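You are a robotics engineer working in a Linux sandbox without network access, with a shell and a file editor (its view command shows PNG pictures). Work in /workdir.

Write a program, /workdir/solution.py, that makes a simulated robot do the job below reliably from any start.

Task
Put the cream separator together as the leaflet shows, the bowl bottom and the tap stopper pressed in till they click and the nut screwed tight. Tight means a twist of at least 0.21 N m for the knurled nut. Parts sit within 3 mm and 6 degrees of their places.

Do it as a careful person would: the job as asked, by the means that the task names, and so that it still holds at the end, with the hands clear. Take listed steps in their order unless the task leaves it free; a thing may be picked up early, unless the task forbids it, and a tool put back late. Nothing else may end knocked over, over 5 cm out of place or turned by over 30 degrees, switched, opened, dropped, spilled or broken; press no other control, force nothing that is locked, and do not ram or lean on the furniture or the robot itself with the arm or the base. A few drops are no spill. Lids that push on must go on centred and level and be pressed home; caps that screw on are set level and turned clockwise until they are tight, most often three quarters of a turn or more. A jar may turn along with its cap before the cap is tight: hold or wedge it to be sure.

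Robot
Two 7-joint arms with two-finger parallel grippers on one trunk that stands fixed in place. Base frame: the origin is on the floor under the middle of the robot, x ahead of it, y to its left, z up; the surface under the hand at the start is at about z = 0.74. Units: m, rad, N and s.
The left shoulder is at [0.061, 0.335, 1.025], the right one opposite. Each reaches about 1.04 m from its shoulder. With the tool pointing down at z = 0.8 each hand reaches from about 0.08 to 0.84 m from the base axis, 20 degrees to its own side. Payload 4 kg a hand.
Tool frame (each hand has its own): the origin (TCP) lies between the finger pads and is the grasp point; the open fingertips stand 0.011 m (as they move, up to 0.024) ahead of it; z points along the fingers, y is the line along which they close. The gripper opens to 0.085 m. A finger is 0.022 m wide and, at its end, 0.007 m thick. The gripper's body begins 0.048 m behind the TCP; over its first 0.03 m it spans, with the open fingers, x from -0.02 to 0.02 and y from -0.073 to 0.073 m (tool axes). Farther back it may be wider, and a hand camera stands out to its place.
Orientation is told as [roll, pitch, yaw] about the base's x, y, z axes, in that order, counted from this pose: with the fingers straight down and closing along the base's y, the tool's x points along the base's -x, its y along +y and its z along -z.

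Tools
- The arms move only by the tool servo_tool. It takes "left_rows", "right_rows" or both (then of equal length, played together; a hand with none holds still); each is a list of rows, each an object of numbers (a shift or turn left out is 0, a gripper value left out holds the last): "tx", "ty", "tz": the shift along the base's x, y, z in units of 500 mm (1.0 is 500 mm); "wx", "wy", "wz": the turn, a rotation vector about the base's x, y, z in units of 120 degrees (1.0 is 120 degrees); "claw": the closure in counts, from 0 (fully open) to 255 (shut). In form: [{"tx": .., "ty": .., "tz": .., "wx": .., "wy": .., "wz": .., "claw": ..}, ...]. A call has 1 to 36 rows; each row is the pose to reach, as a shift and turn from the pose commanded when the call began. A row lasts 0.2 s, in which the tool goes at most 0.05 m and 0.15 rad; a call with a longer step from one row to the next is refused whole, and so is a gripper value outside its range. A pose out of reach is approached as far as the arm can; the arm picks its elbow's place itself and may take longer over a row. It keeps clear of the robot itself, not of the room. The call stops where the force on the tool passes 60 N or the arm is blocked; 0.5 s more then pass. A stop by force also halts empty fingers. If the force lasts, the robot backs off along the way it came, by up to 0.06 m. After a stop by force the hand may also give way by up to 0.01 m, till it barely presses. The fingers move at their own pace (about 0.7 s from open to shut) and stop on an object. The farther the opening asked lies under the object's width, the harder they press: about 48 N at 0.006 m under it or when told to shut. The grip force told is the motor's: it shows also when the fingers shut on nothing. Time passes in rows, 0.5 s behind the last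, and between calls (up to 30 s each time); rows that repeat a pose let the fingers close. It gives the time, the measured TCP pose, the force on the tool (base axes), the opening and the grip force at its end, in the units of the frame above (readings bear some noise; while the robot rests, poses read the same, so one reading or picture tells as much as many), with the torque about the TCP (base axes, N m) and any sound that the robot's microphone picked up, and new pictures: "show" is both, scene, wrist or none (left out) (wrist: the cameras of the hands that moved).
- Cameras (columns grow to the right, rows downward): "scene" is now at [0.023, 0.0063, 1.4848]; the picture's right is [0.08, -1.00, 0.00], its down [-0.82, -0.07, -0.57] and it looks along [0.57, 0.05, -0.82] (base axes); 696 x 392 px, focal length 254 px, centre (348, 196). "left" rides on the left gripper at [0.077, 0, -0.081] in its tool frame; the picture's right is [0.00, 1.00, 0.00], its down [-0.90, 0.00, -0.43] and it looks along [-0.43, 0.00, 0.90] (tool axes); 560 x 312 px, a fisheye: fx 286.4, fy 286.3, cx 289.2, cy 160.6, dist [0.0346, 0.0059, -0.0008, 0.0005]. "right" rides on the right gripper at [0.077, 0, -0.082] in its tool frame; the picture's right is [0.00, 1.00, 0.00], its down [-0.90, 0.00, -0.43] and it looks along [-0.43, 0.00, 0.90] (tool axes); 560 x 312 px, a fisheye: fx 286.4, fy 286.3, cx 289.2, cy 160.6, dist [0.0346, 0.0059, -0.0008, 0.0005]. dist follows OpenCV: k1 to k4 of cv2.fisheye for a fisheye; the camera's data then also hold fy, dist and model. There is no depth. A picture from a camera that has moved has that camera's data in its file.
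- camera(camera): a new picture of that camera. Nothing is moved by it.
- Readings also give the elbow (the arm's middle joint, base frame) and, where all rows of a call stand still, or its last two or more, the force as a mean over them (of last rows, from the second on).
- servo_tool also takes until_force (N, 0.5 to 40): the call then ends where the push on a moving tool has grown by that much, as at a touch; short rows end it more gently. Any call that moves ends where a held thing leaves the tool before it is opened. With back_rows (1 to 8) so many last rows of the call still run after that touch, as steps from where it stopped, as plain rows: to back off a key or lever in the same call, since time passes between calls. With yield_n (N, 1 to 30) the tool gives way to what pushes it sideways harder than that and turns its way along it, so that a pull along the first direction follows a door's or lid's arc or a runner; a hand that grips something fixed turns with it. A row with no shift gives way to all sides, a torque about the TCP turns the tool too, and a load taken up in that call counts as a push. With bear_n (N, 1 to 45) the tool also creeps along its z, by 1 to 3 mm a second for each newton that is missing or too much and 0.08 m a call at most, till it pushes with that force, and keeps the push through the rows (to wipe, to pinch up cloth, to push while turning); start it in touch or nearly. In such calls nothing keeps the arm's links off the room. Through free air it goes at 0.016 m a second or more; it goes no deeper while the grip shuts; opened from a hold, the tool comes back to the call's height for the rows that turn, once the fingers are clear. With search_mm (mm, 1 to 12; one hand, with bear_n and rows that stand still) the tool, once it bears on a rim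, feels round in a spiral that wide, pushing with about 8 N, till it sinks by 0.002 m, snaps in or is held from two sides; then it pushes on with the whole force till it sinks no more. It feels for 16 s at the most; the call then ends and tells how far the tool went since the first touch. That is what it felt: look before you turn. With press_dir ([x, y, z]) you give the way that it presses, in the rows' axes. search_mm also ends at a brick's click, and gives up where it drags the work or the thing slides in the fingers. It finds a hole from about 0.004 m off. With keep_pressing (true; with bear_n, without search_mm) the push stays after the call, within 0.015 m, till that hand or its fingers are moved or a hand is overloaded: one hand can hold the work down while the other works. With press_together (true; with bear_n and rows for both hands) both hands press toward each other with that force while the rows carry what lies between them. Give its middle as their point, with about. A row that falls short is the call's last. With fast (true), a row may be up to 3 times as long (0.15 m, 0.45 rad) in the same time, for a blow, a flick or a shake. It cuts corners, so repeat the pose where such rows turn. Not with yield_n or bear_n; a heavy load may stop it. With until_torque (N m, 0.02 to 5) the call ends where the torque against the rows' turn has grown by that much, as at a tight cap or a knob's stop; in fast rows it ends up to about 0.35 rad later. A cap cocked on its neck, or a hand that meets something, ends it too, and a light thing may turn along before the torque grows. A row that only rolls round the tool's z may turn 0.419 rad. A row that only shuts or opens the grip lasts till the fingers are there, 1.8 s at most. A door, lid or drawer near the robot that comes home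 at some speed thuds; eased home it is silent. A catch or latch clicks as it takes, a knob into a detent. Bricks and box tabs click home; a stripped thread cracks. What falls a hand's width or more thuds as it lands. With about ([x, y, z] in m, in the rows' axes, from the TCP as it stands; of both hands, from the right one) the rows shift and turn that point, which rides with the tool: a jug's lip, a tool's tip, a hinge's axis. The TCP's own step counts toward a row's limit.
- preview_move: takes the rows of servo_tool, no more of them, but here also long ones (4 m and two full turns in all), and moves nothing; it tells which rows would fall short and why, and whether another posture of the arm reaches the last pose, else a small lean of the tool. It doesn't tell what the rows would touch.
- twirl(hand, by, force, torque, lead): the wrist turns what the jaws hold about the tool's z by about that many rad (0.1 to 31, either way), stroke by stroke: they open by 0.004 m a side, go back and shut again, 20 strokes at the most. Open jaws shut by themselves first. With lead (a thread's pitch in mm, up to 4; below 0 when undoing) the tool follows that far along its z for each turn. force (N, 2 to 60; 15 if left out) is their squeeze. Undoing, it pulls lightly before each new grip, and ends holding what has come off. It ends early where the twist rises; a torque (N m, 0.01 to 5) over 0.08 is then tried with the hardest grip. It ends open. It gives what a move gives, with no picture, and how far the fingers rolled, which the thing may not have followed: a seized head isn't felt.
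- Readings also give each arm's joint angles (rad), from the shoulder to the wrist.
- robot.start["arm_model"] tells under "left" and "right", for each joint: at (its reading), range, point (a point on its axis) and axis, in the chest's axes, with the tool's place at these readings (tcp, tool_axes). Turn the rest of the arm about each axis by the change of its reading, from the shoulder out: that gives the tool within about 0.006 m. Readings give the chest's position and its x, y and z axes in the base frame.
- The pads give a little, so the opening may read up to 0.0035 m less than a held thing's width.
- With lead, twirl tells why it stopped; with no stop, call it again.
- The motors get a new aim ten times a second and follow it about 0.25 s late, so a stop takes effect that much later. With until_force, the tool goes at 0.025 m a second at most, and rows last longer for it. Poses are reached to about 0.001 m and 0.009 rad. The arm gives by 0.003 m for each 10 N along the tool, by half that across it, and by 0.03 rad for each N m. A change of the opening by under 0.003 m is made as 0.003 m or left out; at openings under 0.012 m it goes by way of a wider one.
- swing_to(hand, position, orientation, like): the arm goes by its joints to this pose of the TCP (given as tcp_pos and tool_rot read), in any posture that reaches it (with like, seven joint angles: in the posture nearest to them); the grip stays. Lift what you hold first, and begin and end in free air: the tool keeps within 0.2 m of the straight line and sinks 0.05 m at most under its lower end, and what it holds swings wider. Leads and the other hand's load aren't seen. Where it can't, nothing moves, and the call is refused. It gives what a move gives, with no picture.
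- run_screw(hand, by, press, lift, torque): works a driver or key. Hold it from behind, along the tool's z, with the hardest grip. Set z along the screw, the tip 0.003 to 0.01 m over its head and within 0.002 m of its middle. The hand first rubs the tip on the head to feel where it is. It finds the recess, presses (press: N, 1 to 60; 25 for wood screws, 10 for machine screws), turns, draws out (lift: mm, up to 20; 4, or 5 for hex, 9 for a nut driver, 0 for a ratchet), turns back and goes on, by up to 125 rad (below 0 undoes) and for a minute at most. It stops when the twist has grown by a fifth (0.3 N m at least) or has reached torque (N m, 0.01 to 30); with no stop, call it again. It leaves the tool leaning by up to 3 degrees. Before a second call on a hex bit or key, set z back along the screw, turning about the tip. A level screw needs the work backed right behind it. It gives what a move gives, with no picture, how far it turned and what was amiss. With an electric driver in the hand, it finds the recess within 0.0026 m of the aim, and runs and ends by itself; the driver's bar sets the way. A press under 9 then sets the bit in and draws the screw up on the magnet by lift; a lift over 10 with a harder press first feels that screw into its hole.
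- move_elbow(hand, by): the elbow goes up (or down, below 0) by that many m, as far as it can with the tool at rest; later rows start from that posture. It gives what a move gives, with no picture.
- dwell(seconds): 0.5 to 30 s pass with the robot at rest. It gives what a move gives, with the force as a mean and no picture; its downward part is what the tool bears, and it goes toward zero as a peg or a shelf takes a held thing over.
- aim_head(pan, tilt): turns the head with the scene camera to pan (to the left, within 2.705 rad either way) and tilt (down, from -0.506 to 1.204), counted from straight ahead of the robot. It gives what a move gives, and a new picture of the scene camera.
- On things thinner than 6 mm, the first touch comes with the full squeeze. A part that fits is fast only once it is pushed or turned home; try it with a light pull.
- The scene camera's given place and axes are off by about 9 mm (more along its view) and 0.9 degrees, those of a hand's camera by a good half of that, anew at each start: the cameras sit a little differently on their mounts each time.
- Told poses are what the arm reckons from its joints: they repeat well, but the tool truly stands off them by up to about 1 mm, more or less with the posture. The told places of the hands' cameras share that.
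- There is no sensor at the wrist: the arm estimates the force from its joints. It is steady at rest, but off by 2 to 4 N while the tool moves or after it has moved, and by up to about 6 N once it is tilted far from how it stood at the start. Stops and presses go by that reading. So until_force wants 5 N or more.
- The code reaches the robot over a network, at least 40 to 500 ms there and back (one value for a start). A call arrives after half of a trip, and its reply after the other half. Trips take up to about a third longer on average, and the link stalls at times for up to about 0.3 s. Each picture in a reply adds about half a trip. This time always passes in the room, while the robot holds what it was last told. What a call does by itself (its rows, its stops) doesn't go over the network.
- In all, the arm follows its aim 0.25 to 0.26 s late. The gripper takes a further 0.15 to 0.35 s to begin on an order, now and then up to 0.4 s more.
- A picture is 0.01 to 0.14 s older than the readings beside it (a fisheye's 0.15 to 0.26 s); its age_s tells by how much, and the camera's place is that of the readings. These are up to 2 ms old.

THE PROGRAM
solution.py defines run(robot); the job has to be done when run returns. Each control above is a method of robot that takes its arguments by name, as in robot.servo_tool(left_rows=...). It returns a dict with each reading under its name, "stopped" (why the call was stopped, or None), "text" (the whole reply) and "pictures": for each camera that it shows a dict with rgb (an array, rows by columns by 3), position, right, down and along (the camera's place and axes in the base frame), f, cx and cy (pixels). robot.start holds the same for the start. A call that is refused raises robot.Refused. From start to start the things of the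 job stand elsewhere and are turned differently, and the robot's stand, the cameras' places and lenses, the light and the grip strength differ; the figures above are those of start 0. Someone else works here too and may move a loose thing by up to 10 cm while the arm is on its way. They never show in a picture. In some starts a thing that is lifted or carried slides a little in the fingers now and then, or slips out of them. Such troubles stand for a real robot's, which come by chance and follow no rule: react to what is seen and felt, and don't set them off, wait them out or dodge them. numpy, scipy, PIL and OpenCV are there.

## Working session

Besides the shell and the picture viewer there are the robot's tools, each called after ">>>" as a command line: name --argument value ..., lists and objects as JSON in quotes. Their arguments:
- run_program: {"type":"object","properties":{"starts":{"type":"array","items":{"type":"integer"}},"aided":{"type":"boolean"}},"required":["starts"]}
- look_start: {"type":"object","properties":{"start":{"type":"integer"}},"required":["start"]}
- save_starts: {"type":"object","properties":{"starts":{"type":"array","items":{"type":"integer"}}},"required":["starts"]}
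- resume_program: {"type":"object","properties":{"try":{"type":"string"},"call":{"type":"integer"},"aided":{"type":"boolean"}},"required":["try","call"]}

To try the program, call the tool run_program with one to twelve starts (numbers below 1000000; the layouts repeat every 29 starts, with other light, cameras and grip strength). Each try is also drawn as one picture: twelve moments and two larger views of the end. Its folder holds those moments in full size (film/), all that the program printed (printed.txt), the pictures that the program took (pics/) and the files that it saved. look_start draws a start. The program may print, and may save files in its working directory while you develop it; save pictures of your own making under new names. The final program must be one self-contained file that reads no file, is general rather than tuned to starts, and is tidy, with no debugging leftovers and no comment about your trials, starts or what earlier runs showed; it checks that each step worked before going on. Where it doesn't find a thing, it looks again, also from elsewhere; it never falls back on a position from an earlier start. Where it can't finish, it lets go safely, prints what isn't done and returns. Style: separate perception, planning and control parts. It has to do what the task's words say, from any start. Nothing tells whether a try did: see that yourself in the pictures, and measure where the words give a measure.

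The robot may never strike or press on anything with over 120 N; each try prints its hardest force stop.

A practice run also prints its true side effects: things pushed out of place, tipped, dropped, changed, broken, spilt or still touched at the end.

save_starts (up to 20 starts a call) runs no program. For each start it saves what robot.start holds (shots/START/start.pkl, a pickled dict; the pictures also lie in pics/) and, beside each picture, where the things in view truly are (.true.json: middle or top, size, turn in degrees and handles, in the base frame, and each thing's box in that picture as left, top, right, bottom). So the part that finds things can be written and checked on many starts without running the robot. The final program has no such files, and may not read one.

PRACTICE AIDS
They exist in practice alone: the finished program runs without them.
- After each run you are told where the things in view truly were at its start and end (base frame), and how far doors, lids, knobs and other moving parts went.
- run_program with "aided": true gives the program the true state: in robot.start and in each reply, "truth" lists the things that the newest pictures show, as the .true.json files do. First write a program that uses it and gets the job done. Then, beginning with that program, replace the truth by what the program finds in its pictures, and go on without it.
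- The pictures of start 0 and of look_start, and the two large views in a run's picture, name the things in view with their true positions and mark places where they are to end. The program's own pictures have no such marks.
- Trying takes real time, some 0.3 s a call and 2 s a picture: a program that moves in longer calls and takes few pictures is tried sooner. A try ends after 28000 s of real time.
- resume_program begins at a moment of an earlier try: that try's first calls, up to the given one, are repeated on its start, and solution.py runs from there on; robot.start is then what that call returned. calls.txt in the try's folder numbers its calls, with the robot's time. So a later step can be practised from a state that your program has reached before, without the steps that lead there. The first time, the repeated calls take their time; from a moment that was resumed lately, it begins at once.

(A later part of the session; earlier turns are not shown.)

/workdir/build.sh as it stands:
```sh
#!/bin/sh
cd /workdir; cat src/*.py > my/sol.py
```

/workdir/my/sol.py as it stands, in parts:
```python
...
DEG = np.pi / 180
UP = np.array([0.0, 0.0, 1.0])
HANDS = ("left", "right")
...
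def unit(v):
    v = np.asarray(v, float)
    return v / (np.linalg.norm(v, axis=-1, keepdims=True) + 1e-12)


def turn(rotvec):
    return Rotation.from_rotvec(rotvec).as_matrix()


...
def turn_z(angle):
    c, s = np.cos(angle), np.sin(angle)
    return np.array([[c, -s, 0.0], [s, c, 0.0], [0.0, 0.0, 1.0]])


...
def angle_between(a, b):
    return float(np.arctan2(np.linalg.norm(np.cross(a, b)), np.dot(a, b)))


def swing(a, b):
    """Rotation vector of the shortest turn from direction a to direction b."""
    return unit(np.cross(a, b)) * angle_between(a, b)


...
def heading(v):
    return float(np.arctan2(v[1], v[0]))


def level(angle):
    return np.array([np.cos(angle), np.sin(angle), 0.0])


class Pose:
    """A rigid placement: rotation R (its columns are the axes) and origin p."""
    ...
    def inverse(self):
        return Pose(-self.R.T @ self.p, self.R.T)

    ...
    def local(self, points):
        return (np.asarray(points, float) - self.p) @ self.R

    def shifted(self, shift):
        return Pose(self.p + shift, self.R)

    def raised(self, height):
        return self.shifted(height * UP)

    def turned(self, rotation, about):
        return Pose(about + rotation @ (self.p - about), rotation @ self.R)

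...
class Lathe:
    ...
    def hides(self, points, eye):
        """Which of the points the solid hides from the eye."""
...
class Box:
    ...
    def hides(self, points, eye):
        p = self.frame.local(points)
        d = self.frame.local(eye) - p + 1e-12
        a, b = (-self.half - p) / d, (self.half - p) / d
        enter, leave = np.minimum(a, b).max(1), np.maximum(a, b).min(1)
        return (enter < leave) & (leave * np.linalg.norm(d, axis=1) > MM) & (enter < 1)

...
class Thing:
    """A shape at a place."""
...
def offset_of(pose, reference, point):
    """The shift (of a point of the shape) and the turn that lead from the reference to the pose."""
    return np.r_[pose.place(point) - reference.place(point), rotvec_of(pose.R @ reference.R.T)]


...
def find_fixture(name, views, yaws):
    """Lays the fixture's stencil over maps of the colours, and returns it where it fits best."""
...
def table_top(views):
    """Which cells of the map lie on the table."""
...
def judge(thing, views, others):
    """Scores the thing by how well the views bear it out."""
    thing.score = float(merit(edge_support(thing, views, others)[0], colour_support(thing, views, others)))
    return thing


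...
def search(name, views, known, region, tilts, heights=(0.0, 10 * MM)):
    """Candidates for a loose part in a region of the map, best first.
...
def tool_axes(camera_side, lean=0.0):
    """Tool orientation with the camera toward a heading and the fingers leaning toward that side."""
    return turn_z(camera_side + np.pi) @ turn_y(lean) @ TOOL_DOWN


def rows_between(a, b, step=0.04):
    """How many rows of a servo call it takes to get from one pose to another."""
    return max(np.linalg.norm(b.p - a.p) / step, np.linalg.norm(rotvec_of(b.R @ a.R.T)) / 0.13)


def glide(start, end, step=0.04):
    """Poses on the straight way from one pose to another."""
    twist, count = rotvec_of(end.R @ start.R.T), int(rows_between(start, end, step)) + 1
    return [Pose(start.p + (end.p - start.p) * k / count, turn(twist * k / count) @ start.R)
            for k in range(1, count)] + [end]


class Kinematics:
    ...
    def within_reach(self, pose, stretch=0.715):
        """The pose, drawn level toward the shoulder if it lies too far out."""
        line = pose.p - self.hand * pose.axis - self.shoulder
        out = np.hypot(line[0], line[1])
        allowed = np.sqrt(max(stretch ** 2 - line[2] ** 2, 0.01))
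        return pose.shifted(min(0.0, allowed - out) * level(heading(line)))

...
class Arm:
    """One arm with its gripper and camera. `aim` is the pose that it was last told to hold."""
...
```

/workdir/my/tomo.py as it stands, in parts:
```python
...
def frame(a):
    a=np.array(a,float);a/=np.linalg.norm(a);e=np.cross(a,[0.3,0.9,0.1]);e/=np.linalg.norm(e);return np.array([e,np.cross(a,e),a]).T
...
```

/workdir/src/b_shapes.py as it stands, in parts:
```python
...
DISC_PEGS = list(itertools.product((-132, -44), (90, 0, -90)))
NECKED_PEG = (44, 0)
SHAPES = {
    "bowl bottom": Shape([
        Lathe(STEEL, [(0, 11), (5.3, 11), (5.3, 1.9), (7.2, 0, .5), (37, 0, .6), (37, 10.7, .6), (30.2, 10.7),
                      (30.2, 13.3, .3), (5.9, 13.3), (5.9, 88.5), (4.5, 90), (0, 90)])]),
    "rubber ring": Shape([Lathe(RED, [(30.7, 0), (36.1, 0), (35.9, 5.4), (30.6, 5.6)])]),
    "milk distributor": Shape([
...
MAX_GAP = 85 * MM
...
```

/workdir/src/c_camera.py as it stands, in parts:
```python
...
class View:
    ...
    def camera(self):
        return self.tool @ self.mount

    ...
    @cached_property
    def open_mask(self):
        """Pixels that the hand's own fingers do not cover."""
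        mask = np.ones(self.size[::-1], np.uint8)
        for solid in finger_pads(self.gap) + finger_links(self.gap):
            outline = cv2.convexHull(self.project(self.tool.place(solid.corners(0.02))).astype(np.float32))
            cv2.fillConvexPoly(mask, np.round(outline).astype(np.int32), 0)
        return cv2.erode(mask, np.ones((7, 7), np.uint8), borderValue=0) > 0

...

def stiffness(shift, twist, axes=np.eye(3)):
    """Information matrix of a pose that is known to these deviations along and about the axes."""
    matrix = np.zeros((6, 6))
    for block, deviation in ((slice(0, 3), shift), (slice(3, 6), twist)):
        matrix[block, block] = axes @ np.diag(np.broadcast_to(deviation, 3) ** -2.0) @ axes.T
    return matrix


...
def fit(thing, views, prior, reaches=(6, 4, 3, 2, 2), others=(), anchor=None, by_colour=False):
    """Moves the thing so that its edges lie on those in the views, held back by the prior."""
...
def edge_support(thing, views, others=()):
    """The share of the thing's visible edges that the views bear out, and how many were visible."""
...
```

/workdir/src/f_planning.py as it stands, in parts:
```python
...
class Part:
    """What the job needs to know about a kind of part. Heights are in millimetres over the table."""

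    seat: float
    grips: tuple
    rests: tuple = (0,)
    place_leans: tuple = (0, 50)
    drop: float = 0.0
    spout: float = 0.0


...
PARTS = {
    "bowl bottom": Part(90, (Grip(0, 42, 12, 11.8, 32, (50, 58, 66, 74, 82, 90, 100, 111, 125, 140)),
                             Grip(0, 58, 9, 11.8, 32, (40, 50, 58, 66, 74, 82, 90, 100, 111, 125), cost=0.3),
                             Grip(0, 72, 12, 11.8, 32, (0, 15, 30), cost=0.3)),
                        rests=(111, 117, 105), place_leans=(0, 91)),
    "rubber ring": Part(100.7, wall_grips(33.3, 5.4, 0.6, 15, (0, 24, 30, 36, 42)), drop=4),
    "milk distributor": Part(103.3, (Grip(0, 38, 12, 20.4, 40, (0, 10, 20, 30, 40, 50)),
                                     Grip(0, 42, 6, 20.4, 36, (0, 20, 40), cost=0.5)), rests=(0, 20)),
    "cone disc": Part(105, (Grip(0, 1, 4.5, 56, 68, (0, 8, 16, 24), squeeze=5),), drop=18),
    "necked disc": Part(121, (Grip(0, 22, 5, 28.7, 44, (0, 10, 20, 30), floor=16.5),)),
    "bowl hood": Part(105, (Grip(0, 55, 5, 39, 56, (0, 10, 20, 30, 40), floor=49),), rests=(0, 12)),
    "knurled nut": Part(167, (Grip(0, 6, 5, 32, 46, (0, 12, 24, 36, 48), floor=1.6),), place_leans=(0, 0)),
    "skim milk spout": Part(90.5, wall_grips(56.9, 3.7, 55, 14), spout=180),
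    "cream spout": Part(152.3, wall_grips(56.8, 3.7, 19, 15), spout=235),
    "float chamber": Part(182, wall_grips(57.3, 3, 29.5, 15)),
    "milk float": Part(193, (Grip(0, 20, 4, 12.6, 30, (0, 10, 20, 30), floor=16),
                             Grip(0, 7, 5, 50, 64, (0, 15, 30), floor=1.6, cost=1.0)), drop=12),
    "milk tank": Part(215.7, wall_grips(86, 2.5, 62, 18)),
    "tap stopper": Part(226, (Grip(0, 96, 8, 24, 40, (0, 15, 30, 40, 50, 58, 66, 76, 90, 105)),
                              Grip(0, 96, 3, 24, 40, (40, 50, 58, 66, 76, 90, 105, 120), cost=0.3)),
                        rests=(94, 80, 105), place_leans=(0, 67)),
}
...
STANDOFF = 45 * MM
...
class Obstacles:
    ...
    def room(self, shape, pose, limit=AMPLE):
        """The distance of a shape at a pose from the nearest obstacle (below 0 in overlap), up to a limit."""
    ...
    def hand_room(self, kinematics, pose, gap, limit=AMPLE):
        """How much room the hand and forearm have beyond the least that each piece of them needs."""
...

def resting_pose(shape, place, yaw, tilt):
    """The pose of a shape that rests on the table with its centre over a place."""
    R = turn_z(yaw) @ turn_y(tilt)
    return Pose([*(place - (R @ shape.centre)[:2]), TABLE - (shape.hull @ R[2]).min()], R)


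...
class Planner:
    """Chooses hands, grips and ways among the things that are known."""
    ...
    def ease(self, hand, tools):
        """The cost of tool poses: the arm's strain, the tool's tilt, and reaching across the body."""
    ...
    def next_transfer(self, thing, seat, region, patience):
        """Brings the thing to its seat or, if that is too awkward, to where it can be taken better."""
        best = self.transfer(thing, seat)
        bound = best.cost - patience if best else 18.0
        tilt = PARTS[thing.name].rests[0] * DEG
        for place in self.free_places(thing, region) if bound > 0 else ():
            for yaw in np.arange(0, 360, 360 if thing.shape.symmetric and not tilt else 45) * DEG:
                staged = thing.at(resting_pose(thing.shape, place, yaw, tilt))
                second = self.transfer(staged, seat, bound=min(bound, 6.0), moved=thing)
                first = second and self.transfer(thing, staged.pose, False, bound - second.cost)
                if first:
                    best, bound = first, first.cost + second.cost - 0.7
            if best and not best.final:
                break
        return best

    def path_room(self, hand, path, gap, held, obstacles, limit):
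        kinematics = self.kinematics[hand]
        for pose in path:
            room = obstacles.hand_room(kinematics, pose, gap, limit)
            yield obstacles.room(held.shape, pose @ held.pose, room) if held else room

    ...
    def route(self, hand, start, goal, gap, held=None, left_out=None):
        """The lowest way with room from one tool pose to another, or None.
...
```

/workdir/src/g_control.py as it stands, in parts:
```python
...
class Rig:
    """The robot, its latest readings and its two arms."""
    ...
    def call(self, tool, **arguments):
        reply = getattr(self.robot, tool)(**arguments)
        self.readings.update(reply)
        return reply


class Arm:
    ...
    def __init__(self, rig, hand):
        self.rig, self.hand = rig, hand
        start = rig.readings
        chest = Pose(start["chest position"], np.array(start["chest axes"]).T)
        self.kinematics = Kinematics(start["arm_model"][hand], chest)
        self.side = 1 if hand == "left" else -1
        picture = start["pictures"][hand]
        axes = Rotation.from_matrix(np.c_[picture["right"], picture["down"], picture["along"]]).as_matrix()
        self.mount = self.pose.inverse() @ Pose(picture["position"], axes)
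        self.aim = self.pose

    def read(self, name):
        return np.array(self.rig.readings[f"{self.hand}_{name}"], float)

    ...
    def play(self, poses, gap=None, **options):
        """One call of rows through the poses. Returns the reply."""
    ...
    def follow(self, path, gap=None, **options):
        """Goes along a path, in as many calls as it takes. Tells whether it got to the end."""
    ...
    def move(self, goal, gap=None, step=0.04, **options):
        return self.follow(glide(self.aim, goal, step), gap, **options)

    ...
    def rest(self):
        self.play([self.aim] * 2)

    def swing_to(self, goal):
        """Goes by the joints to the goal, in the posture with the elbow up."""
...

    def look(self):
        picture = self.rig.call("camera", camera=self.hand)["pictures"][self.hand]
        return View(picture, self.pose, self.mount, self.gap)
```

```bash
cd /workdir; python - <<'EOF'
p='src/c_camera.py';s=open(p).read()
s=s.replace('''def stiffness(shift, twist, axes=np.eye(3)):
    """Information matrix of a pose that is known to these deviations along and about the axes."""
    matrix = np.zeros((6, 6))
    for block, deviation in ((slice(0, 3), shift), (slice(3, 6), twist)):
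        matrix[block, block] = axes @ np.diag(np.broadcast_to(deviation, 3) ** -2.0) @ axes.T
    return matrix
''','''def stiffness(shift, twist, axes=np.eye(3), pivot=np.zeros(3)):
    """Information matrix of a pose that is known to these deviations along and about the axes.

    The shift is that of a pivot, which is given from the shape's centre.
    """
    matrix, lever = np.zeros((6, 6)), np.eye(6)
    for block, deviation in ((slice(0, 3), shift), (slice(3, 6), twist)):
        matrix[block, block] = axes @ np.diag(np.broadcast_to(deviation, 3) ** -2.0) @ axes.T
    lever[:3, 3:] = np.cross(pivot, np.eye(3))
    return lever.T @ matrix @ lever
''')
open(p,'w').write(s)
import numpy as np
pv=np.array([1.,2,3]);w=np.array([.3,-.2,.5]);print(np.cross(pv,np.eye(3))@w,np.cross(w,pv))
EOF
cat > src/d_tracking.py <<'EOF'


# ======================================================================================
# Perception: keeping track of the parts
# ======================================================================================

SURE = 0.42
BOARD_PLACES = {"cone disc": [(*peg, 21.5) for peg in DISC_PEGS], "necked disc": [(*NECKED_PEG, 21.5)],
                "rubber ring": [(44, -90, 20)]}
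RESTING_TILTS = {  # in the order in which the parts are searched for: the most telling first
    "milk tank": (0,), "float chamber": (0,), "skim milk spout": (0,), "cream spout": (0,), "bowl hood": (0, 12),
    "milk distributor": (0, 20), "milk float": (0,), "tap stopper": (87, 78, 99), "bowl bottom": (111, 117, 105),
    "knurled nut": (0,), "necked disc": (0,), "rubber ring": (0,), "cone disc": (0,)}


def near_cells(point, radius):
    return np.linalg.norm(GRID - point[:2], axis=2) < radius


def fit_resting(thing, views, others, spread=3 * MM):
    """Fits a part that lies somewhere: level on the table or the board, if the views allow that."""
    free = judge(fit(thing, views, stiffness(spread, 20 * spread), others=others), views, others)
    floors = TABLE + MM * np.array([0, 10, *(z for *_, z in BOARD_PLACES.get(thing.name, ()))])
    floor = floors[np.abs(floors - free.pose.p[2]).argmin()]
    if free.pose.tilt > 8 * DEG or abs(floor - free.pose.p[2]) > 4 * MM:
        return free
    flat = thing.at(Pose([*free.pose.p[:2], floor], turn_z(free.pose.yaw)))
    flat = fit(flat, views, stiffness((spread, spread, 0.2 * MM), (0.002, 0.002, 0.1)), (4, 3, 2, 2), others)
    return flat if judge(flat, views, others).score > 0.92 * free.score else free


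def fit_held(held, view):
    """Finds a part in the fingers, near where it was. Its pose is taken and given in the tool's frame."""
    expected = held.at(view.tool @ held.pose)
    tool, best = view.tool, None
    prior = stiffness((3 * MM, 0.5 * MM, 3 * MM), (0.04, 0.1, 0.04), tool.R, tool.p - expected.centre)
    down = -UP + tool.R[:, 1] * tool.R[2, 1]
    for slide, pivot in itertools.product((0, 5, 10), (0, -9, 9, -20, 20)):
        guess = expected.pose.turned(turn(tool.R[:, 1] * pivot * DEG), tool.p).shifted(slide * MM * down)
        found = judge(fit(held.at(guess), [view], prior, (10, 7, 5, 3, 2, 2)), [view], ())
        found.score -= 0.004 * slide + 0.002 * abs(pivot)
        best = found if best is None or found.score > best.score else best
    best.pose = tool.inverse() @ best.pose
    return best


class Scene:
    """The fixtures and the parts, as they were last seen."""

    def __init__(self, base, views):
        self.base, self.table = base, table_top(views)
        flat = stiffness((0.02, 0.02, MM), (0.001, 0.001, 0.1))
        board = fit(find_fixture("board", views, np.arange(0, 360, 4) * DEG), views, flat, (8, 5, 3), [base],
                    by_colour=True)
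        self.board = fit(board, views, flat, (3, 2, 2), [base])
        self.leaflet = find_fixture("leaflet", views, np.arange(-46, 47, 2) * DEG)
        self.loose, self.mounted = [], []
        for name, places in BOARD_PLACES.items():
            for place in places:
                expected = Thing(name, SHAPES[name], Pose(self.board.pose.place(np.multiply(place, MM))))
                found = fit_resting(expected, views, [base], 2 * MM)
                self.loose += [found] * (found.score > 0.8 * SURE)
        for name in RESTING_TILTS:
            if self.lacks(name):
                self.find(name, views, self.table)

    @property
    def things(self):
        return [self.base, self.board, self.leaflet, *self.mounted, *self.loose]

    def around(self, thing):
        """What may hide the thing. The board lies under the parts and hides none of them."""
        return [other for other in self.things if other is not thing and other is not self.board
                and np.linalg.norm(other.centre - thing.centre) < other.shape.radius + thing.shape.radius + 0.15]

    def lacks(self, name):
        return sum(thing.name == name for thing in self.things) < len(BOARD_PLACES.get(name, [name]))

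    def find(self, name, views, region, tilts=None):
        """Searches the views for a part that is lacking and notes it. Returns it, or None."""
        heights = (0.0,) if SHAPES[name].radius > 0.06 else (0.0, 10 * MM)
        found = search(name, views, self.things, region, tilts or RESTING_TILTS[name], heights)
        if not found or found[0].score < SURE:
            return None
        self.loose.append(fit_resting(found[0], views, self.around(found[0])))
        return self.loose[-1]

    def confirm(self, thing, views):
        """Brings the thing's pose up to date. It is struck off if the last view shows that it has gone."""
        others = self.around(thing)
        found = fit_resting(thing, views, others)
        if judge(found, views[-1:], others).score > 0.7 * SURE:
            thing.pose, thing.score = found.pose, found.score
        elif edge_support(thing, views[-1:], others)[1] > 40:
            self.loose.remove(thing)
        return thing in self.loose
EOF
cat > src/h_job.py <<'EOF'


# ======================================================================================
# The job
# ======================================================================================

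STEPS = ("bowl bottom", "rubber ring", "milk distributor", *["cone disc"] * 6, "necked disc", "bowl hood",
         "knurled nut", "skim milk spout", "cream spout", "float chamber", "milk float", "milk tank", "tap stopper")
DISC_PITCH = 2.7 * MM
TOUCH = 8.0


class Setback(Exception):
    """A step did not go as meant; it can be tried again."""


@dataclass
class Load:
    """A part in the fingers, with its pose in the tool's frame and the plan for it."""

    arm: Arm
    held: Thing
    plan: Transfer

    @property
    def thing(self):
        return self.held.at(self.arm.pose @ self.held.pose)


class Job:
    def __init__(self, robot):
        self.rig = Rig(robot)
        self.arms = self.rig.arms
        self.scene = self.active = self.load = None

    @property
    def planner(self):
        return Planner({hand: arm.kinematics for hand, arm in self.arms.items()}, self.scene.things)

    # ---------------------------------------------------------------- getting about

    def go(self, arm, goal, gap=None):
        """Takes the arm, and what it holds, to a pose by a way with room."""
        self.use(arm)
        held = self.load and self.load.held
        path = self.planner.route(arm.hand, arm.aim, goal, max(arm.gap, gap or 0), held)
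        if path is None:
            raise Setback("no way with enough room")
        if not arm.follow(path, gap):
            raise Setback("the arm fell short on its way")

    def use(self, arm):
        """Only one arm is over the table at a time."""
        if self.active not in (None, arm):
            self.go(self.active, self.active.parking)
            self.active.swing_to(self.active.parking)
        self.active = arm

    # ---------------------------------------------------------------- looking

    def survey(self, arm):
        """Pictures of the arm's half of the table, from high above."""
        views = []
        for x, y, lean in ((0.52, 0.42, 20), (0.76, 0.42, 28), (0.76, 0.12, 28), (0.52, 0.12, 20)):
            R = tool_axes(0, lean * DEG)
            arm.move(Pose(np.array([x, y * arm.side, TABLE + 0.46]) - R @ arm.mount.p, R))
            views.append(arm.look())
        arm.move(arm.parking)
        return views

    def calibrate(self, arm, base):
        """Looks at the base from all around to learn where the hand's camera sits. Returns the base as seen."""
        top, views = base.pose.p + 0.096 * UP, []
        outward = heading(top - arm.kinematics.shoulder)
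        above = arm.kinematics.within_reach(Pose(top + 0.25 * UP, tool_axes(outward, 10 * DEG)))
        arm.move(above)
        for side, lean, ahead in ((0, 25, 0.11), (75, 15, 0.09), (130, -15, 0.09), (0, 10, 0.07), (-75, 15, 0.09),
                                  (-130, -15, 0.09)):
            R = turn(level(outward - np.pi / 2) * 12 * DEG * (side != 0)) @ tool_axes(outward + side * DEG, lean * DEG)
            arm.move(arm.kinematics.within_reach(Pose(top - ahead * R[:, 2], R)), MAX_GAP if side else 0.03)
            views.append(arm.look())
        arm.move(above)
        arm.move(arm.parking)
        base = base.at(base.pose)
        calibrate(arm.mount, views, [base], [stiffness((0.02, 0.02, 0.5 * MM), (0.002, 0.002, 0.1))], views[:2])
        return base

    def take_stock(self):
        for arm in self.arms.values():
            arm.move(arm.aim.raised(max(0.0, TABLE + 0.38 - arm.aim.p[2])))
            if not arm.swing_to(arm.parking):
                arm.move(arm.parking)
        views = [view for arm in self.arms.values() for view in self.survey(arm)]
        base = find_fixture("base", views, np.arange(0, 360, 10) * DEG)
        seen = {hand: self.calibrate(arm, base).pose for hand, arm in self.arms.items()}
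        for view in views:
            vars(view).pop("open_mask", None)
        base.pose = Pose([*np.mean([pose.p[:2] for pose in seen.values()], axis=0), TABLE],
                         turn_z(heading(sum(pose.R[:, 0] for pose in seen.values()))))
        self.spindle = {hand: pose.p[:2] for hand, pose in seen.items()}
        self.scene = Scene(base, views)

    def inspect(self, thing, distance=0.14, earlier=(), arm=None):
        """A picture of the thing from a side that the earlier views lack."""
        arms = [arm] if arm else self.arms.values()
        choices = [(cost + 0.7 * (arm is not self.active), arm, pose) for arm in arms
                   for cost, pose in self.planner.viewpoints(arm.hand, arm.mount, thing, distance, earlier)]
        if not choices:
            raise Setback(f"no place to look at the {thing.name} from")
        _, arm, pose = min(choices, key=lambda choice: choice[0])
        self.go(arm, pose, MAX_GAP)
        return arm.look()

    def look_for(self, name, last_seen=None):
        """Searches for a part: around where it was last seen, then all over the table, then in any attitude."""
        scene, any_tilt = self.scene, tuple(range(0, 181, 15))
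        if last_seen is not None:
            spot, views = Thing(name, SHAPES[name], Pose([*last_seen[:2], TABLE])), []
            for _ in range(3):
                views.append(self.inspect(spot, 0.28, views))
            if found := scene.find(name, views, scene.table & near_cells(last_seen, 0.15)):
                return found
        views = []
        for arm in self.arms.values():
            self.go(arm, arm.parking, MAX_GAP)
            views += self.survey(arm)
        found = scene.find(name, views, scene.table) or scene.find(name, views, scene.table, any_tilt)
        if not found:
            raise Setback(f"the {name} is nowhere to be seen")
        return found

    def check_around(self, thing, views):
        """Brings the thing and its neighbours up to date, and looks for those that have been moved."""
        near = [other for other in self.scene.loose if other is thing
                or np.linalg.norm(other.centre - thing.centre) < other.shape.radius + thing.shape.radius + 0.04]
        gone = [other for other in near if not self.scene.confirm(other, views)]
        for other in gone:
            self.look_for(other.name, other.centre)
        if gone:
            raise Setback(f"the {gone[0].name} was not where it had been")

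    # ---------------------------------------------------------------- taking and putting

    def seat(self, name, hand=None):
        base, part = self.scene.base.pose, PARTS[name]
        height = part.seat * MM + DISC_PITCH * sum(thing.name == name for thing in self.scene.mounted)
        return Pose([*self.spindle.get(hand, base.p[:2]), TABLE + height], turn_z(base.yaw + part.spout * DEG))

    def take(self, name):
        scene = self.scene
        candidates = [thing for thing in scene.loose if thing.name == name] or [self.look_for(name)]
        thing = min(candidates, key=lambda thing: np.linalg.norm(thing.centre - scene.base.centre))
        views = [self.inspect(thing)]
        if thing.pose.tilt > 3 * DEG:
            views.append(self.inspect(thing, earlier=views, arm=self.active))
        self.check_around(thing, views)
        plan = self.planner.next_transfer(thing, self.seat(name), scene.table, 5.0)
        if not plan:
            raise Setback(f"no grip on the {name} has room")
        arm, grip, planned = self.arms[plan.hand], plan.grip, thing.pose
        self.go(arm, plan.pick.tool.shifted(STANDOFF * plan.pick.way), grip.opening * MM)
        self.check_around(thing, [*views, arm.look()])
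        tool = change(thing.shape, planned, thing.pose) @ plan.pick.tool
        if rows_between(tool, plan.pick.tool, 5 * MM) > 1:
            raise Setback(f"the {name} lies otherwise than planned for")
        back = tool.shifted(STANDOFF * plan.pick.way)
        if not arm.follow(glide(arm.aim, tool.shifted(0.6 * STANDOFF * plan.pick.way)) + glide(
                tool.shifted(0.6 * STANDOFF * plan.pick.way), tool, 0.01), until_force=TOUCH + 2):
            arm.move(back)
            raise Setback(f"the fingers met something on the way to the {name}")
        arm.grip(max(grip.width - grip.squeeze, 0) * MM)
        scene.loose.remove(thing)
        self.load = Load(arm, thing.at(arm.pose.inverse() @ thing.pose), plan)
        arm.move(back, step=0.015)
        self.check_load()

    def check_load(self):
        """Sees how the part sits in the fingers now. If it has left them, it is looked for."""
        load = self.load
        found = fit_held(load.held, load.arm.look())
        if found.score > 0.7 * SURE and abs(load.arm.gap / MM - load.plan.grip.width + 1) < 5:
            load.held = found
            return
        last_seen, self.load = load.thing.centre, None
        load.arm.grip(load.plan.grip.opening * MM)
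        self.look_for(found.name, last_seen)
        raise Setback(f"the {found.name} is not in the fingers")

    def tool_for(self, target, near):
        """The tool pose, close to a given one, with which the held part is at the target."""
        held = self.load.held
        return change(held.shape, near @ held.pose, target) @ near

    def put(self):
        load = self.load
        arm, plan, name = load.arm, load.plan, load.held.name
        target = self.seat(name, arm.hand) if plan.final else plan.place.part
        hover = self.planner.hover(load.held.shape, target)
        tool = self.tool_for(target, plan.place.tool)
        self.go(arm, tool.raised(hover))
        for _ in range(3):
            self.check_load()
            before, tool = tool, self.tool_for(target, tool)
            arm.move(tool.raised(hover), step=0.01)
            if rows_between(before, tool, 3 * MM) < 0.5:
                break
        arm.move(tool.raised(plan.place.drop or -4 * MM), step=0.01, until_force=TOUCH)
        arm.rest()
        print(f"  {name}: rests {(load.thing.pose.p[2] - target.p[2]) / MM:.1f} mm over its place")
        if plan.final and name in ("bowl bottom", "tap stopper"):
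            self.press_home()
        if plan.final and name == "knurled nut":
            self.screw_tight()
        return self.let_go(target)

    def let_go(self, target):
        load, self.load = self.load, None
        arm, thing = load.arm, load.thing
        thing.pose = change(thing.shape, thing.pose, target) @ thing.pose
        arm.grip(load.plan.grip.opening * MM)
        self.scene.loose.append(thing)
        arm.move(arm.aim.shifted(STANDOFF * load.plan.place.way), step=0.015)
        return thing

    def press_home(self):
        arm = self.load.arm
        arm.play([arm.aim] * 12, bear_n=45, press_dir=[0, 0, -1])

    def screw_tight(self):
        arm = self.load.arm
        self.rig.call("twirl", hand=arm.hand, by=25, force=20, torque=0.4, lead=1.5)
        arm.aim = arm.pose

    def check_seat(self, thing):
        views = [self.active.look()]
        views.append(self.inspect(thing, 0.1, views, self.active))
        others = self.scene.around(thing)
        found = judge(fit(thing, views, stiffness((MM, MM, 3 * MM), 0.05), others=others), views, others)
        print(f"  {thing.name}: seen at {(found.pose.p - thing.pose.p) / MM} tilt {found.pose.tilt / DEG:.1f} score {found.score:.2f}")
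        self.scene.loose.remove(thing)
        self.scene.mounted.append(thing)

    def mount(self, name):
        for _ in range(6):
            try:
                if not self.load:
                    self.take(name)
                final = self.load.plan.final
                thing = self.put()
                if final:
                    self.check_seat(thing)
                    return True
            except Setback as setback:
                print(f"  {name}: {setback}")
        return False

    def finish(self):
        for arm in self.arms.values():
            self.go(arm, arm.parking)


def run(robot):
    job = Job(robot)
    job.take_stock()
    for name in STEPS:
        if not job.mount(name):
            break
    job.finish()
EOF
python - <<'EOF'
p='/workdir/src/f_planning.py';s=open(p).read()
s=s.replace('''def resting_pose(''','''def change(shape, before, after):
    """The least motion that takes a shape from one pose to another."""
    R = turn(swing(before.axis, after.axis)) @ before.R if shape.symmetric else after.R
    return Pose(after.p, R) @ before.inverse()


def resting_pose(''')
s=s.replace('''    def path_room(''','''    def hover(self, shape, target):
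        """How far over its target a part is well clear of all that it has to go onto or into."""
        obstacles = self.obstacles()
        for height in np.arange(0.12, 0.014, -0.004):
            if obstacles.room(shape, target.raised(height), 0.011) < 0.01:
                break
        return height + 0.004

    def viewpoints(self, hand, mount, thing, distance, earlier):
        """Tool poses that have the thing in view at about a distance, each with a cost."""
        obstacles, centre = self.obstacles(), thing.centre
        points = thing.pose.place(thing.shape.skin[::len(thing.shape.skin) // 30 + 1])
        poses = [Pose(centre - R @ (0.015, 0, ahead + 0.4 * thing.shape.radius), R)
                 for side, lean in itertools.product(range(0, 360, 30), (-10, 10, 30))
                 for R in [tool_axes(side * DEG, lean * DEG)] for ahead in (distance, distance + 0.08)]
        sights = unit([(pose @ mount).p - centre for pose in poses])
        costs = self.ease(hand, poses) + np.tile((0, 1.5), len(poses) // 2)
        for view in earlier:
            costs += 3 * np.exp(-((sights - unit(view.camera.p - centre)) ** 2).sum(1) / 0.4 ** 2)
        choices = []
        for k in np.argsort(costs):
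            if np.isfinite(costs[k]) and len(choices) < 8 and obstacles.hand_room(
                    self.kinematics[hand], poses[k], MAX_GAP, 0.021) > 0.02:
                eye = (poses[k] @ mount).p
                hidden = np.any([other.hides(points, eye) for other in self.things if other is not thing], axis=0)
                choices.append((costs[k] + 4 * hidden.mean(), poses[k]))
        return choices

    def path_room(''')
s=s.replace('''    rests: tuple = (0,)
''','').replace('''                        rests=(111, 117, 105), place_leans''','''                        place_leans''').replace(', rests=(0, 20))',')').replace(', rests=(0, 12))',')').replace('''                        rests=(94, 80, 105), place_leans''','''                        place_leans''')
s=s.replace("tilt = PARTS[thing.name].rests[0] * DEG","tilt = RESTING_TILTS[thing.name][0] * DEG")
open(p,'w').write(s)
p='/workdir/src/g_control.py';s=open(p).read()
s=s.replace('''        self.aim = self.pose

    def read''','''        self.aim = self.pose
        self.parking = Pose((0.47, 0.5 * self.side, TABLE + 0.4), tool_axes(0, 15 * DEG))

    def read''')
s=s.replace('''    def look(self):
''','''    def look(self):
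        self.rest()
''')
open(p,'w').write(s)
EOF
grep -n "rests" src/*.py; sed -n '/"tap stopper": Shape/,+2p' src/b_shapes.py; cat my/mont.py
```

```text
[-1.6 -0.4  0.8] [-1.6 -0.4  0.8]
src/f_planning.py:129:    """The pose of a shape that rests on the table with its centre over a place."""
src/h_job.py:209:        print(f"  {name}: rests {(load.thing.pose.p[2] - target.p[2]) / MM:.1f} mm over its place")
    "tap stopper": Shape([
        Lathe(WHITE, [(0, 0.4), (4.4, 0.4), (5.9, 3), (6, 88.3), (0, 88.3)]),
        Lathe(BLACK, [(0, 88.3), (12.2, 88.3), (12, 104), (0, 104)])]),
import sys,cv2,numpy as np
def mont(files,out,cols=2,scale=1.0,crop=None):
    ims=[]
    for f in files:
        im=cv2.imread(f) if isinstance(f,str) else f
        if crop: im=im[crop[1]:crop[3],crop[0]:crop[2]]
        im=cv2.resize(im,None,fx=scale,fy=scale,interpolation=cv2.INTER_CUBIC)
        if isinstance(f,str): cv2.putText(im,f[-32:],(3,12),0,0.4,(0,255,255),1)
        ims.append(im)
    h=max(i.shape[0] for i in ims);w=max(i.shape[1] for i in ims)
    rows=(len(ims)+cols-1)//cols
    M=np.zeros((rows*h,cols*w,3),np.uint8)
    for k,i in enumerate(ims): M[k//cols*h:k//cols*h+i.shape[0],k%cols*w:k%cols*w+i.shape[1]]=i
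    cv2.imwrite(out,M)
if __name__=='__main__':
    mont(sys.argv[4:],sys.argv[1],int(sys.argv[2]),float(sys.argv[3]))
```

```bash
cd /workdir; ./build.sh; ls runs/009_start0 runs/009_start0/pics | head -20; head -5 runs/009_start0/calls.txt; df -h /workdir | tail -1; du -sh runs
cat > my/devrun.py <<'EOF'
import sys,pickle,time,glob,os,traceback,re;sys.path.insert(0,'/workdir/my')
import sol;from sol import *
np.set_printoptions(precision=1,suppress=True,linewidth=170)
class Tap:
    def __init__(s,robot,start,n0=0):
        s.robot=robot;s.start=start;s.Refused=robot.Refused;s.n=n0;s.log=open('log.txt','w',buffering=1);s.t0=time.time();s.last=start
    def __getattr__(s,tool):
        def f(**k):
            s.n+=1
            try: r=getattr(s.robot,tool)(**k)
            except s.robot.Refused as e:
                s.log.write(f'{s.n} {tool} REFUSED {e}\n');raise
            s.last=r
            h=k.get('hand') or k.get('camera') or ('left' if 'left_rows' in k else 'right')
            o={a:(len(b) if a.endswith('rows') else b) for a,b in k.items() if a not in('hand','camera','position','orientation','like')}
            extra=[l for l in r['text'].split('\n') if l and not re.match(r'(time|left_|right_|chest|head pan)',l)]
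            if h in HANDS: s.log.write(f"{s.n} t{r['time']:.0f} w{time.time()-s.t0:.0f} {tool} {h} {o} p{np.array(r[h+'_tcp_pos'])*1000} F{np.array(r[h+'_force'])} g{r[h+'_finger_gap']*1000:.1f} {'STOP '+str(r['stopped']) if r['stopped'] else ''} {' '.join(extra)[:500] if tool!='camera' else ''}\n")
            return r
        return f
FITS=[]
def pk(t): return (t.name,t.pose.p,t.pose.R,t.score)
def unpk(d): return Thing(d[0],SHAPES[d[0]],Pose(d[1],d[2]),d[3])
def install(tap):
    look=Arm.look
    def look2(a):
        v=look(a);p=tap.last['pictures'][a.hand]
        v.info=dict(n=tap.n,hand=a.hand,pic={k:p[k] for k in p if k!='rgb'},tool=(v.tool.p,v.tool.R),gap=v.gap,truth=tap.last.get('truth'),q=a.joints)
        FITS.append(('view',v.info));return v
    Arm.look=look2
    fh=sol.fit_held
    def fh2(held,view,*a,**k):
        r=fh(held,view,*a,**k);FITS.append(('held',[view.info['n']],pk(Thing(r.name,r.shape,view.tool@r.pose,r.score))))
        d=offset_of(r.pose,held.pose,held.pose.local(np.zeros(3)));tap.log.write(f'   held {r.name} s{r.score:.2f} d{d[:3]*1000} r{d[3:]/DEG}\n');return r
    sol.fit_held=fh2
    cf=Scene.confirm
    def cf2(s,thing,views):
        b=thing.pose;r=cf(s,thing,views);FITS.append(('rest',[v.info['n'] for v in views],pk(thing)))
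        tap.log.write(f'   rest {thing.name} {r} s{thing.score:.2f} p{thing.pose.p*1000} d{(thing.pose.p-b.p)*1000} t{thing.pose.tilt/DEG:.1f}\n');return r
    Scene.confirm=cf2
    nt=Planner.next_transfer
    def nt2(s,thing,*a,**k):
        t=nt(s,thing,*a,**k)
        if t:
            l=(t.pick.part.inverse()@t.pick.tool);tap.log.write(f"   plan {thing.name} {t.hand} final{t.final} c{t.cost:.1f} lean{angle_between(-l.axis,UP)/DEG:.0f} tilt{angle_between(-t.pick.tool.axis,UP)/DEG:.0f}/{angle_between(-t.place.tool.axis,UP)/DEG:.0f} drop{t.place.drop*1000:.0f} h{t.grip.height}\n")
        return t
    Planner.next_transfer=nt2
    def pr(*a,**k):
        print(*a,**k);tap.log.write('## '+' '.join(map(str,a))+'\n')
    sol.print=pr
def save(job,tap,step):
    sc=job.scene
    st=dict(step=step,n=tap.n,time=tap.last['time'],readings={k:v for k,v in job.rig.readings.items()},mounts={h:(a.mount.p,a.mount.R) for h,a in job.arms.items()},aims={h:(a.aim.p,a.aim.R) for h,a in job.arms.items()},
      spindle=job.spindle,table=sc.table,fix=[pk(t) for t in(sc.base,sc.board,sc.leaflet)],loose=[pk(t) for t in sc.loose],mounted=[pk(t) for t in sc.mounted],active=job.active and job.active.hand)
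    st['readings']['pictures']={h:{k:v for k,v in p.items() if k!='rgb'} for h,p in tap.start['pictures'].items()}
    pickle.dump(st,open(f'state{step:02d}.pkl','wb'));tap.log.write(f'== step {step} after call {tap.n}\n')
    pickle.dump((FITS,st['mounts']),open('fits.pkl','wb'))
def load_scene(st):
    sc=Scene.__new__(Scene);sc.table=st['table'];sc.base,sc.board,sc.leaflet=map(unpk,st['fix']);sc.loose=list(map(unpk,st['loose']));sc.mounted=list(map(unpk,st['mounted']));return sc
def begin(robot):
    st=None
    if robot.start['time']>0:
        src=open('/workdir/my/resume.txt').read().split()[0]
        S=[pickle.load(open(f,'rb')) for f in sorted(glob.glob(f'/workdir/runs/{src}/state*.pkl'))]
        st=min(S,key=lambda s:np.abs(np.r_[s['readings']['left_tcp_pos'],s['readings']['right_tcp_pos']]-np.r_[robot.start['left_tcp_pos'],robot.start['right_tcp_pos']]).sum()+1e-5*abs(s['time']-robot.start['time']))
    tap=Tap(robot,st['readings'] if st else robot.start,st['n'] if st else 0);install(tap);job=Job(tap)
    if st:
        for h,a in job.arms.items(): a.mount=Pose(*st['mounts'][h]);a.aim=Pose(*st['aims'][h])
        job.spindle=st['spindle'];job.scene=load_scene(st);job.active=job.arms.get(st['active'])
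    else: job.take_stock()
    return job,tap,st['step'] if st else 0
def run(robot,last=99):
    job,tap,k=begin(robot)
    try:
        for k in range(k,min(last,len(STEPS))):
            save(job,tap,k)
            if not job.mount(STEPS[k]): print('FAILED',STEPS[k]);break
        else: k+=1
        save(job,tap,k if k==min(last,len(STEPS)) else 99);job.finish()
    except Exception: traceback.print_exc(file=sys.stdout,limit=-4);save(job,tap,99)
EOF
cat > solution.py <<'EOF'
import sys;sys.path.insert(0,'/workdir/my')
import devrun
def run(robot): devrun.run(robot,3)
EOF
```

```text
runs/009_start0:
calls.txt
film
film.png
pics
printed.txt
solution.py
views.pkl

runs/009_start0/pics:
000_left.json
000_left.png
000_right.json
000_right.png
000_scene.json
000_scene.png
009_left.json
009_left.png
013_left.json
013_left.png
1 1.3 s servo_tool
2 7.8 s swing_to
3 8.6 s servo_tool
4 18.2 s swing_to
5 19.6 s servo_tool
/dev/vda        252G  1.8G   80G   3% /
362M	runs
```

>>> run_program --starts '[0]' --aided true

```text
start 0: the program crashed; ended at 20 s after 7 calls; force stops 0; side effects: none; picture: runs/010_start0/film.png
truly, at the start (base frame, m): rubber ring middle [0.552, -0.4, 0.762], turned -91.0 degrees; milk distributor middle [0.695, 0.097, 0.765], turned -69.0 degrees; cone disc middle [0.38, -0.216, 0.77], turned -91.0 degrees; cone disc middle [0.378, -0.306, 0.77], turned -91.0 degrees; cone disc middle [0.376, -0.396, 0.77], turned -91.0 degrees; cone disc middle [0.468, -0.218, 0.77], turned -91.0 degrees; cone disc middle [0.466, -0.308, 0.77], turned -91.0 degrees; cone disc middle [0.464, -0.398, 0.77], turned -91.0 degrees; necked disc middle [0.554, -0.31, 0.776], turned -91.0 degrees; bowl hood middle [0.706, -0.307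, 0.777], turned 7.0 degrees; skim milk spout middle [0.847, 0.098, 0.774], turned 170.0 degrees; cream spout middle [0.486, 0.167, 0.758], turned 177.0 degrees; float chamber middle [0.43, 0.329, 0.76], turned 94.0 degrees; milk tank middle [0.66, 0.465, 0.786], turned 3.0 degrees; milk float middle [0.72, -0.131, 0.752], turned -86.0 degrees; bowl bottom middle [0.412, -0.06, 0.762], turned -150.0 degrees
truly, at the end (base frame, m): rubber ring middle [0.552, -0.4, 0.762], turned -91.0 degrees; milk distributor middle [0.695, 0.097, 0.765], turned -69.0 degrees; cone disc middle [0.38, -0.216, 0.77], turned -91.0 degrees; cone disc middle [0.378, -0.306, 0.77], turned -91.0 degrees; cone disc middle [0.376, -0.396, 0.77], turned -91.0 degrees; cone disc middle [0.468, -0.218, 0.77], turned -91.0 degrees; cone disc middle [0.466, -0.308, 0.77], turned -91.0 degrees; cone disc middle [0.464, -0.398, 0.77], turned -91.0 degrees; necked disc middle [0.554, -0.31, 0.776], turned -91.0 degrees; bowl hood middle [0.706, -0.307, 0.777], turned 7.0 degrees; skim milk spout middle [0.847, 0.098, 0.774], turned 170.0 degrees; cream spout middle [0.486, 0.167, 0.758], turned 177.0 degrees; float chamber middle [0.43, 0.329, 0.76], turned 94.0 degrees; milk tank middle [0.66, 0.465, 0.786], turned 3.0 degrees; milk float middle [0.72, -0.131, 0.752], turned -86.0 degrees; bowl bottom middle [0.412, -0.06, 0.762], turned -150.0 degrees
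Traceback (most recent call last):
  File "solution.py", line 3, in run
    def run(robot): devrun.run(robot,3)
                    ~~~~~~~~~~^^^^^^^^^
  File "/workdir/my/devrun.py", line 72, in run
    job,tap,k=begin(robot)
              ~~~~~^^^^^^^
  File "/workdir/my/devrun.py", line 69, in begin
    else: job.take_stock()
          ~~~~~~~~~~~~~~^^
  File "/workdir/my/sol.py", line 1646, in take_stock
    views = [view for arm in self.arms.values() for view in self.survey(arm)]
                                                            ~~~~~~~~~~~^^^^^
  File "/workdir/my/sol.py", line 1620, in survey
    views.append(arm.look())
                 ~~~~~~~~^^
  File "/workdir/my/devrun.py", line 26, in look2
    v=look(a);p=tap.last['pictures'][a.hand]
  File "/workdir/my/sol.py", line 1552, in look
    picture = self.rig.call("camera", camera=self.hand)["pictures"][self.hand]
              ~~~~~~~~~~~~~^^^^^^^^^^^^^^^^^^^^^^^^^^^^
  File "/workdir/my/sol.py", line 1469, in call
    reply = getattr(self.robot, tool)(**arguments)
  File "/workdir/my/devrun.py", line 17, in f
    if h in HANDS: s.log.write(f"{s.n} t{r['time']:.0f} w{time.time()-s.t0:.0f} {tool} {h} {o} p{np.array(r[h+'_tcp_pos'])*1000} F{np.array(r[h+'_force'])} g{r[h+'_finger_gap']*1000:.1f} {'STOP '+str(r['stopped']) if r['stopped'] else ''} {' '.join(extra)[:500] if tool!='camera' else ''}\n")
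                                         ~^^^^^^^^
KeyError: 'time'
```

```bash
cd /workdir; python - <<'EOF'
p='my/devrun.py';s=open(p).read()
s=s.replace("            s.last=r\n","            s.last={**s.last,**r}\n").replace("if h in HANDS: s.log","if h in HANDS and tool!='camera': s.log").replace("''.join","''.join")
open(p,'w').write(s)
EOF
```

```text
(no output)
```

>>> run_program --starts '[0]' --aided true

```text
start 0: the program ran to its end; ended at 440 s after 209 calls; force stops 0; side effects: none; picture: runs/011_start0/film.png
truly, at the start (base frame, m): rubber ring middle [0.552, -0.4, 0.762], turned -91.0 degrees; milk distributor middle [0.695, 0.097, 0.765], turned -69.0 degrees; cone disc middle [0.38, -0.216, 0.77], turned -91.0 degrees; cone disc middle [0.378, -0.306, 0.77], turned -91.0 degrees; cone disc middle [0.376, -0.396, 0.77], turned -91.0 degrees; cone disc middle [0.468, -0.218, 0.77], turned -91.0 degrees; cone disc middle [0.466, -0.308, 0.77], turned -91.0 degrees; cone disc middle [0.464, -0.398, 0.77], turned -91.0 degrees; necked disc middle [0.554, -0.31, 0.776], turned -91.0 degrees; bowl hood middle [0.706, -0.307, 0.777], turned 7.0 degrees; skim milk spout middle [0.847, 0.098, 0.774], turned 170.0 degrees; cream spout middle [0.486, 0.167, 0.758], turned 177.0 degrees; float chamber middle [0.43, 0.329, 0.76], turned 94.0 degrees; milk tank middle [0.66, 0.465, 0.786], turned 3.0 degrees; milk float middle [0.72, -0.131, 0.752], turned -86.0 degrees; bowl bottom middle [0.412, -0.06, 0.762], turned -150.0 degrees
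truly, at the end (base frame, m): rubber ring middle [0.395, -0.252, 0.786], turned -125.0 degrees; milk distributor middle [0.695, 0.097, 0.765], turned -69.0 degrees; cone disc middle [0.38, -0.216, 0.77], turned -91.0 degrees; cone disc middle [0.378, -0.306, 0.77], turned -91.0 degrees; cone disc middle [0.376, -0.396, 0.77], turned -91.0 degrees; cone disc middle [0.468, -0.218, 0.77], turned -91.0 degrees; cone disc middle [0.466, -0.308, 0.77], turned -91.0 degrees; cone disc middle [0.464, -0.398, 0.77], turned -91.0 degrees; necked disc middle [0.554, -0.31, 0.776], turned -91.0 degrees; bowl hood middle [0.706, -0.307, 0.777], turned 7.0 degrees; skim milk spout middle [0.847, 0.098, 0.774], turned 170.0 degrees; cream spout middle [0.486, 0.167, 0.758], turned 177.0 degrees; float chamber middle [0.43, 0.329, 0.76], turned 94.0 degrees; milk tank middle [0.66, 0.465, 0.786], turned 3.0 degrees; milk float middle [0.72, -0.131, 0.752], turned -86.0 degrees; bowl bottom middle [0.575, 0.0, 0.877], turned 164.0 degrees
  bowl bottom: rests 12.8 mm over its place
  bowl bottom: seen at [ 0.3 -0.2  1.1] tilt 0.3 score 0.53
  rubber ring: the arm fell short on its way
  rubber ring: the rubber ring is not in the fingers
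  rubber ring: the arm fell short on its way
  rubber ring: no grip on the rubber ring has room
  rubber ring: the arm fell short on its way
  rubber ring: the arm fell short on its way
FAILED rubber ring
```

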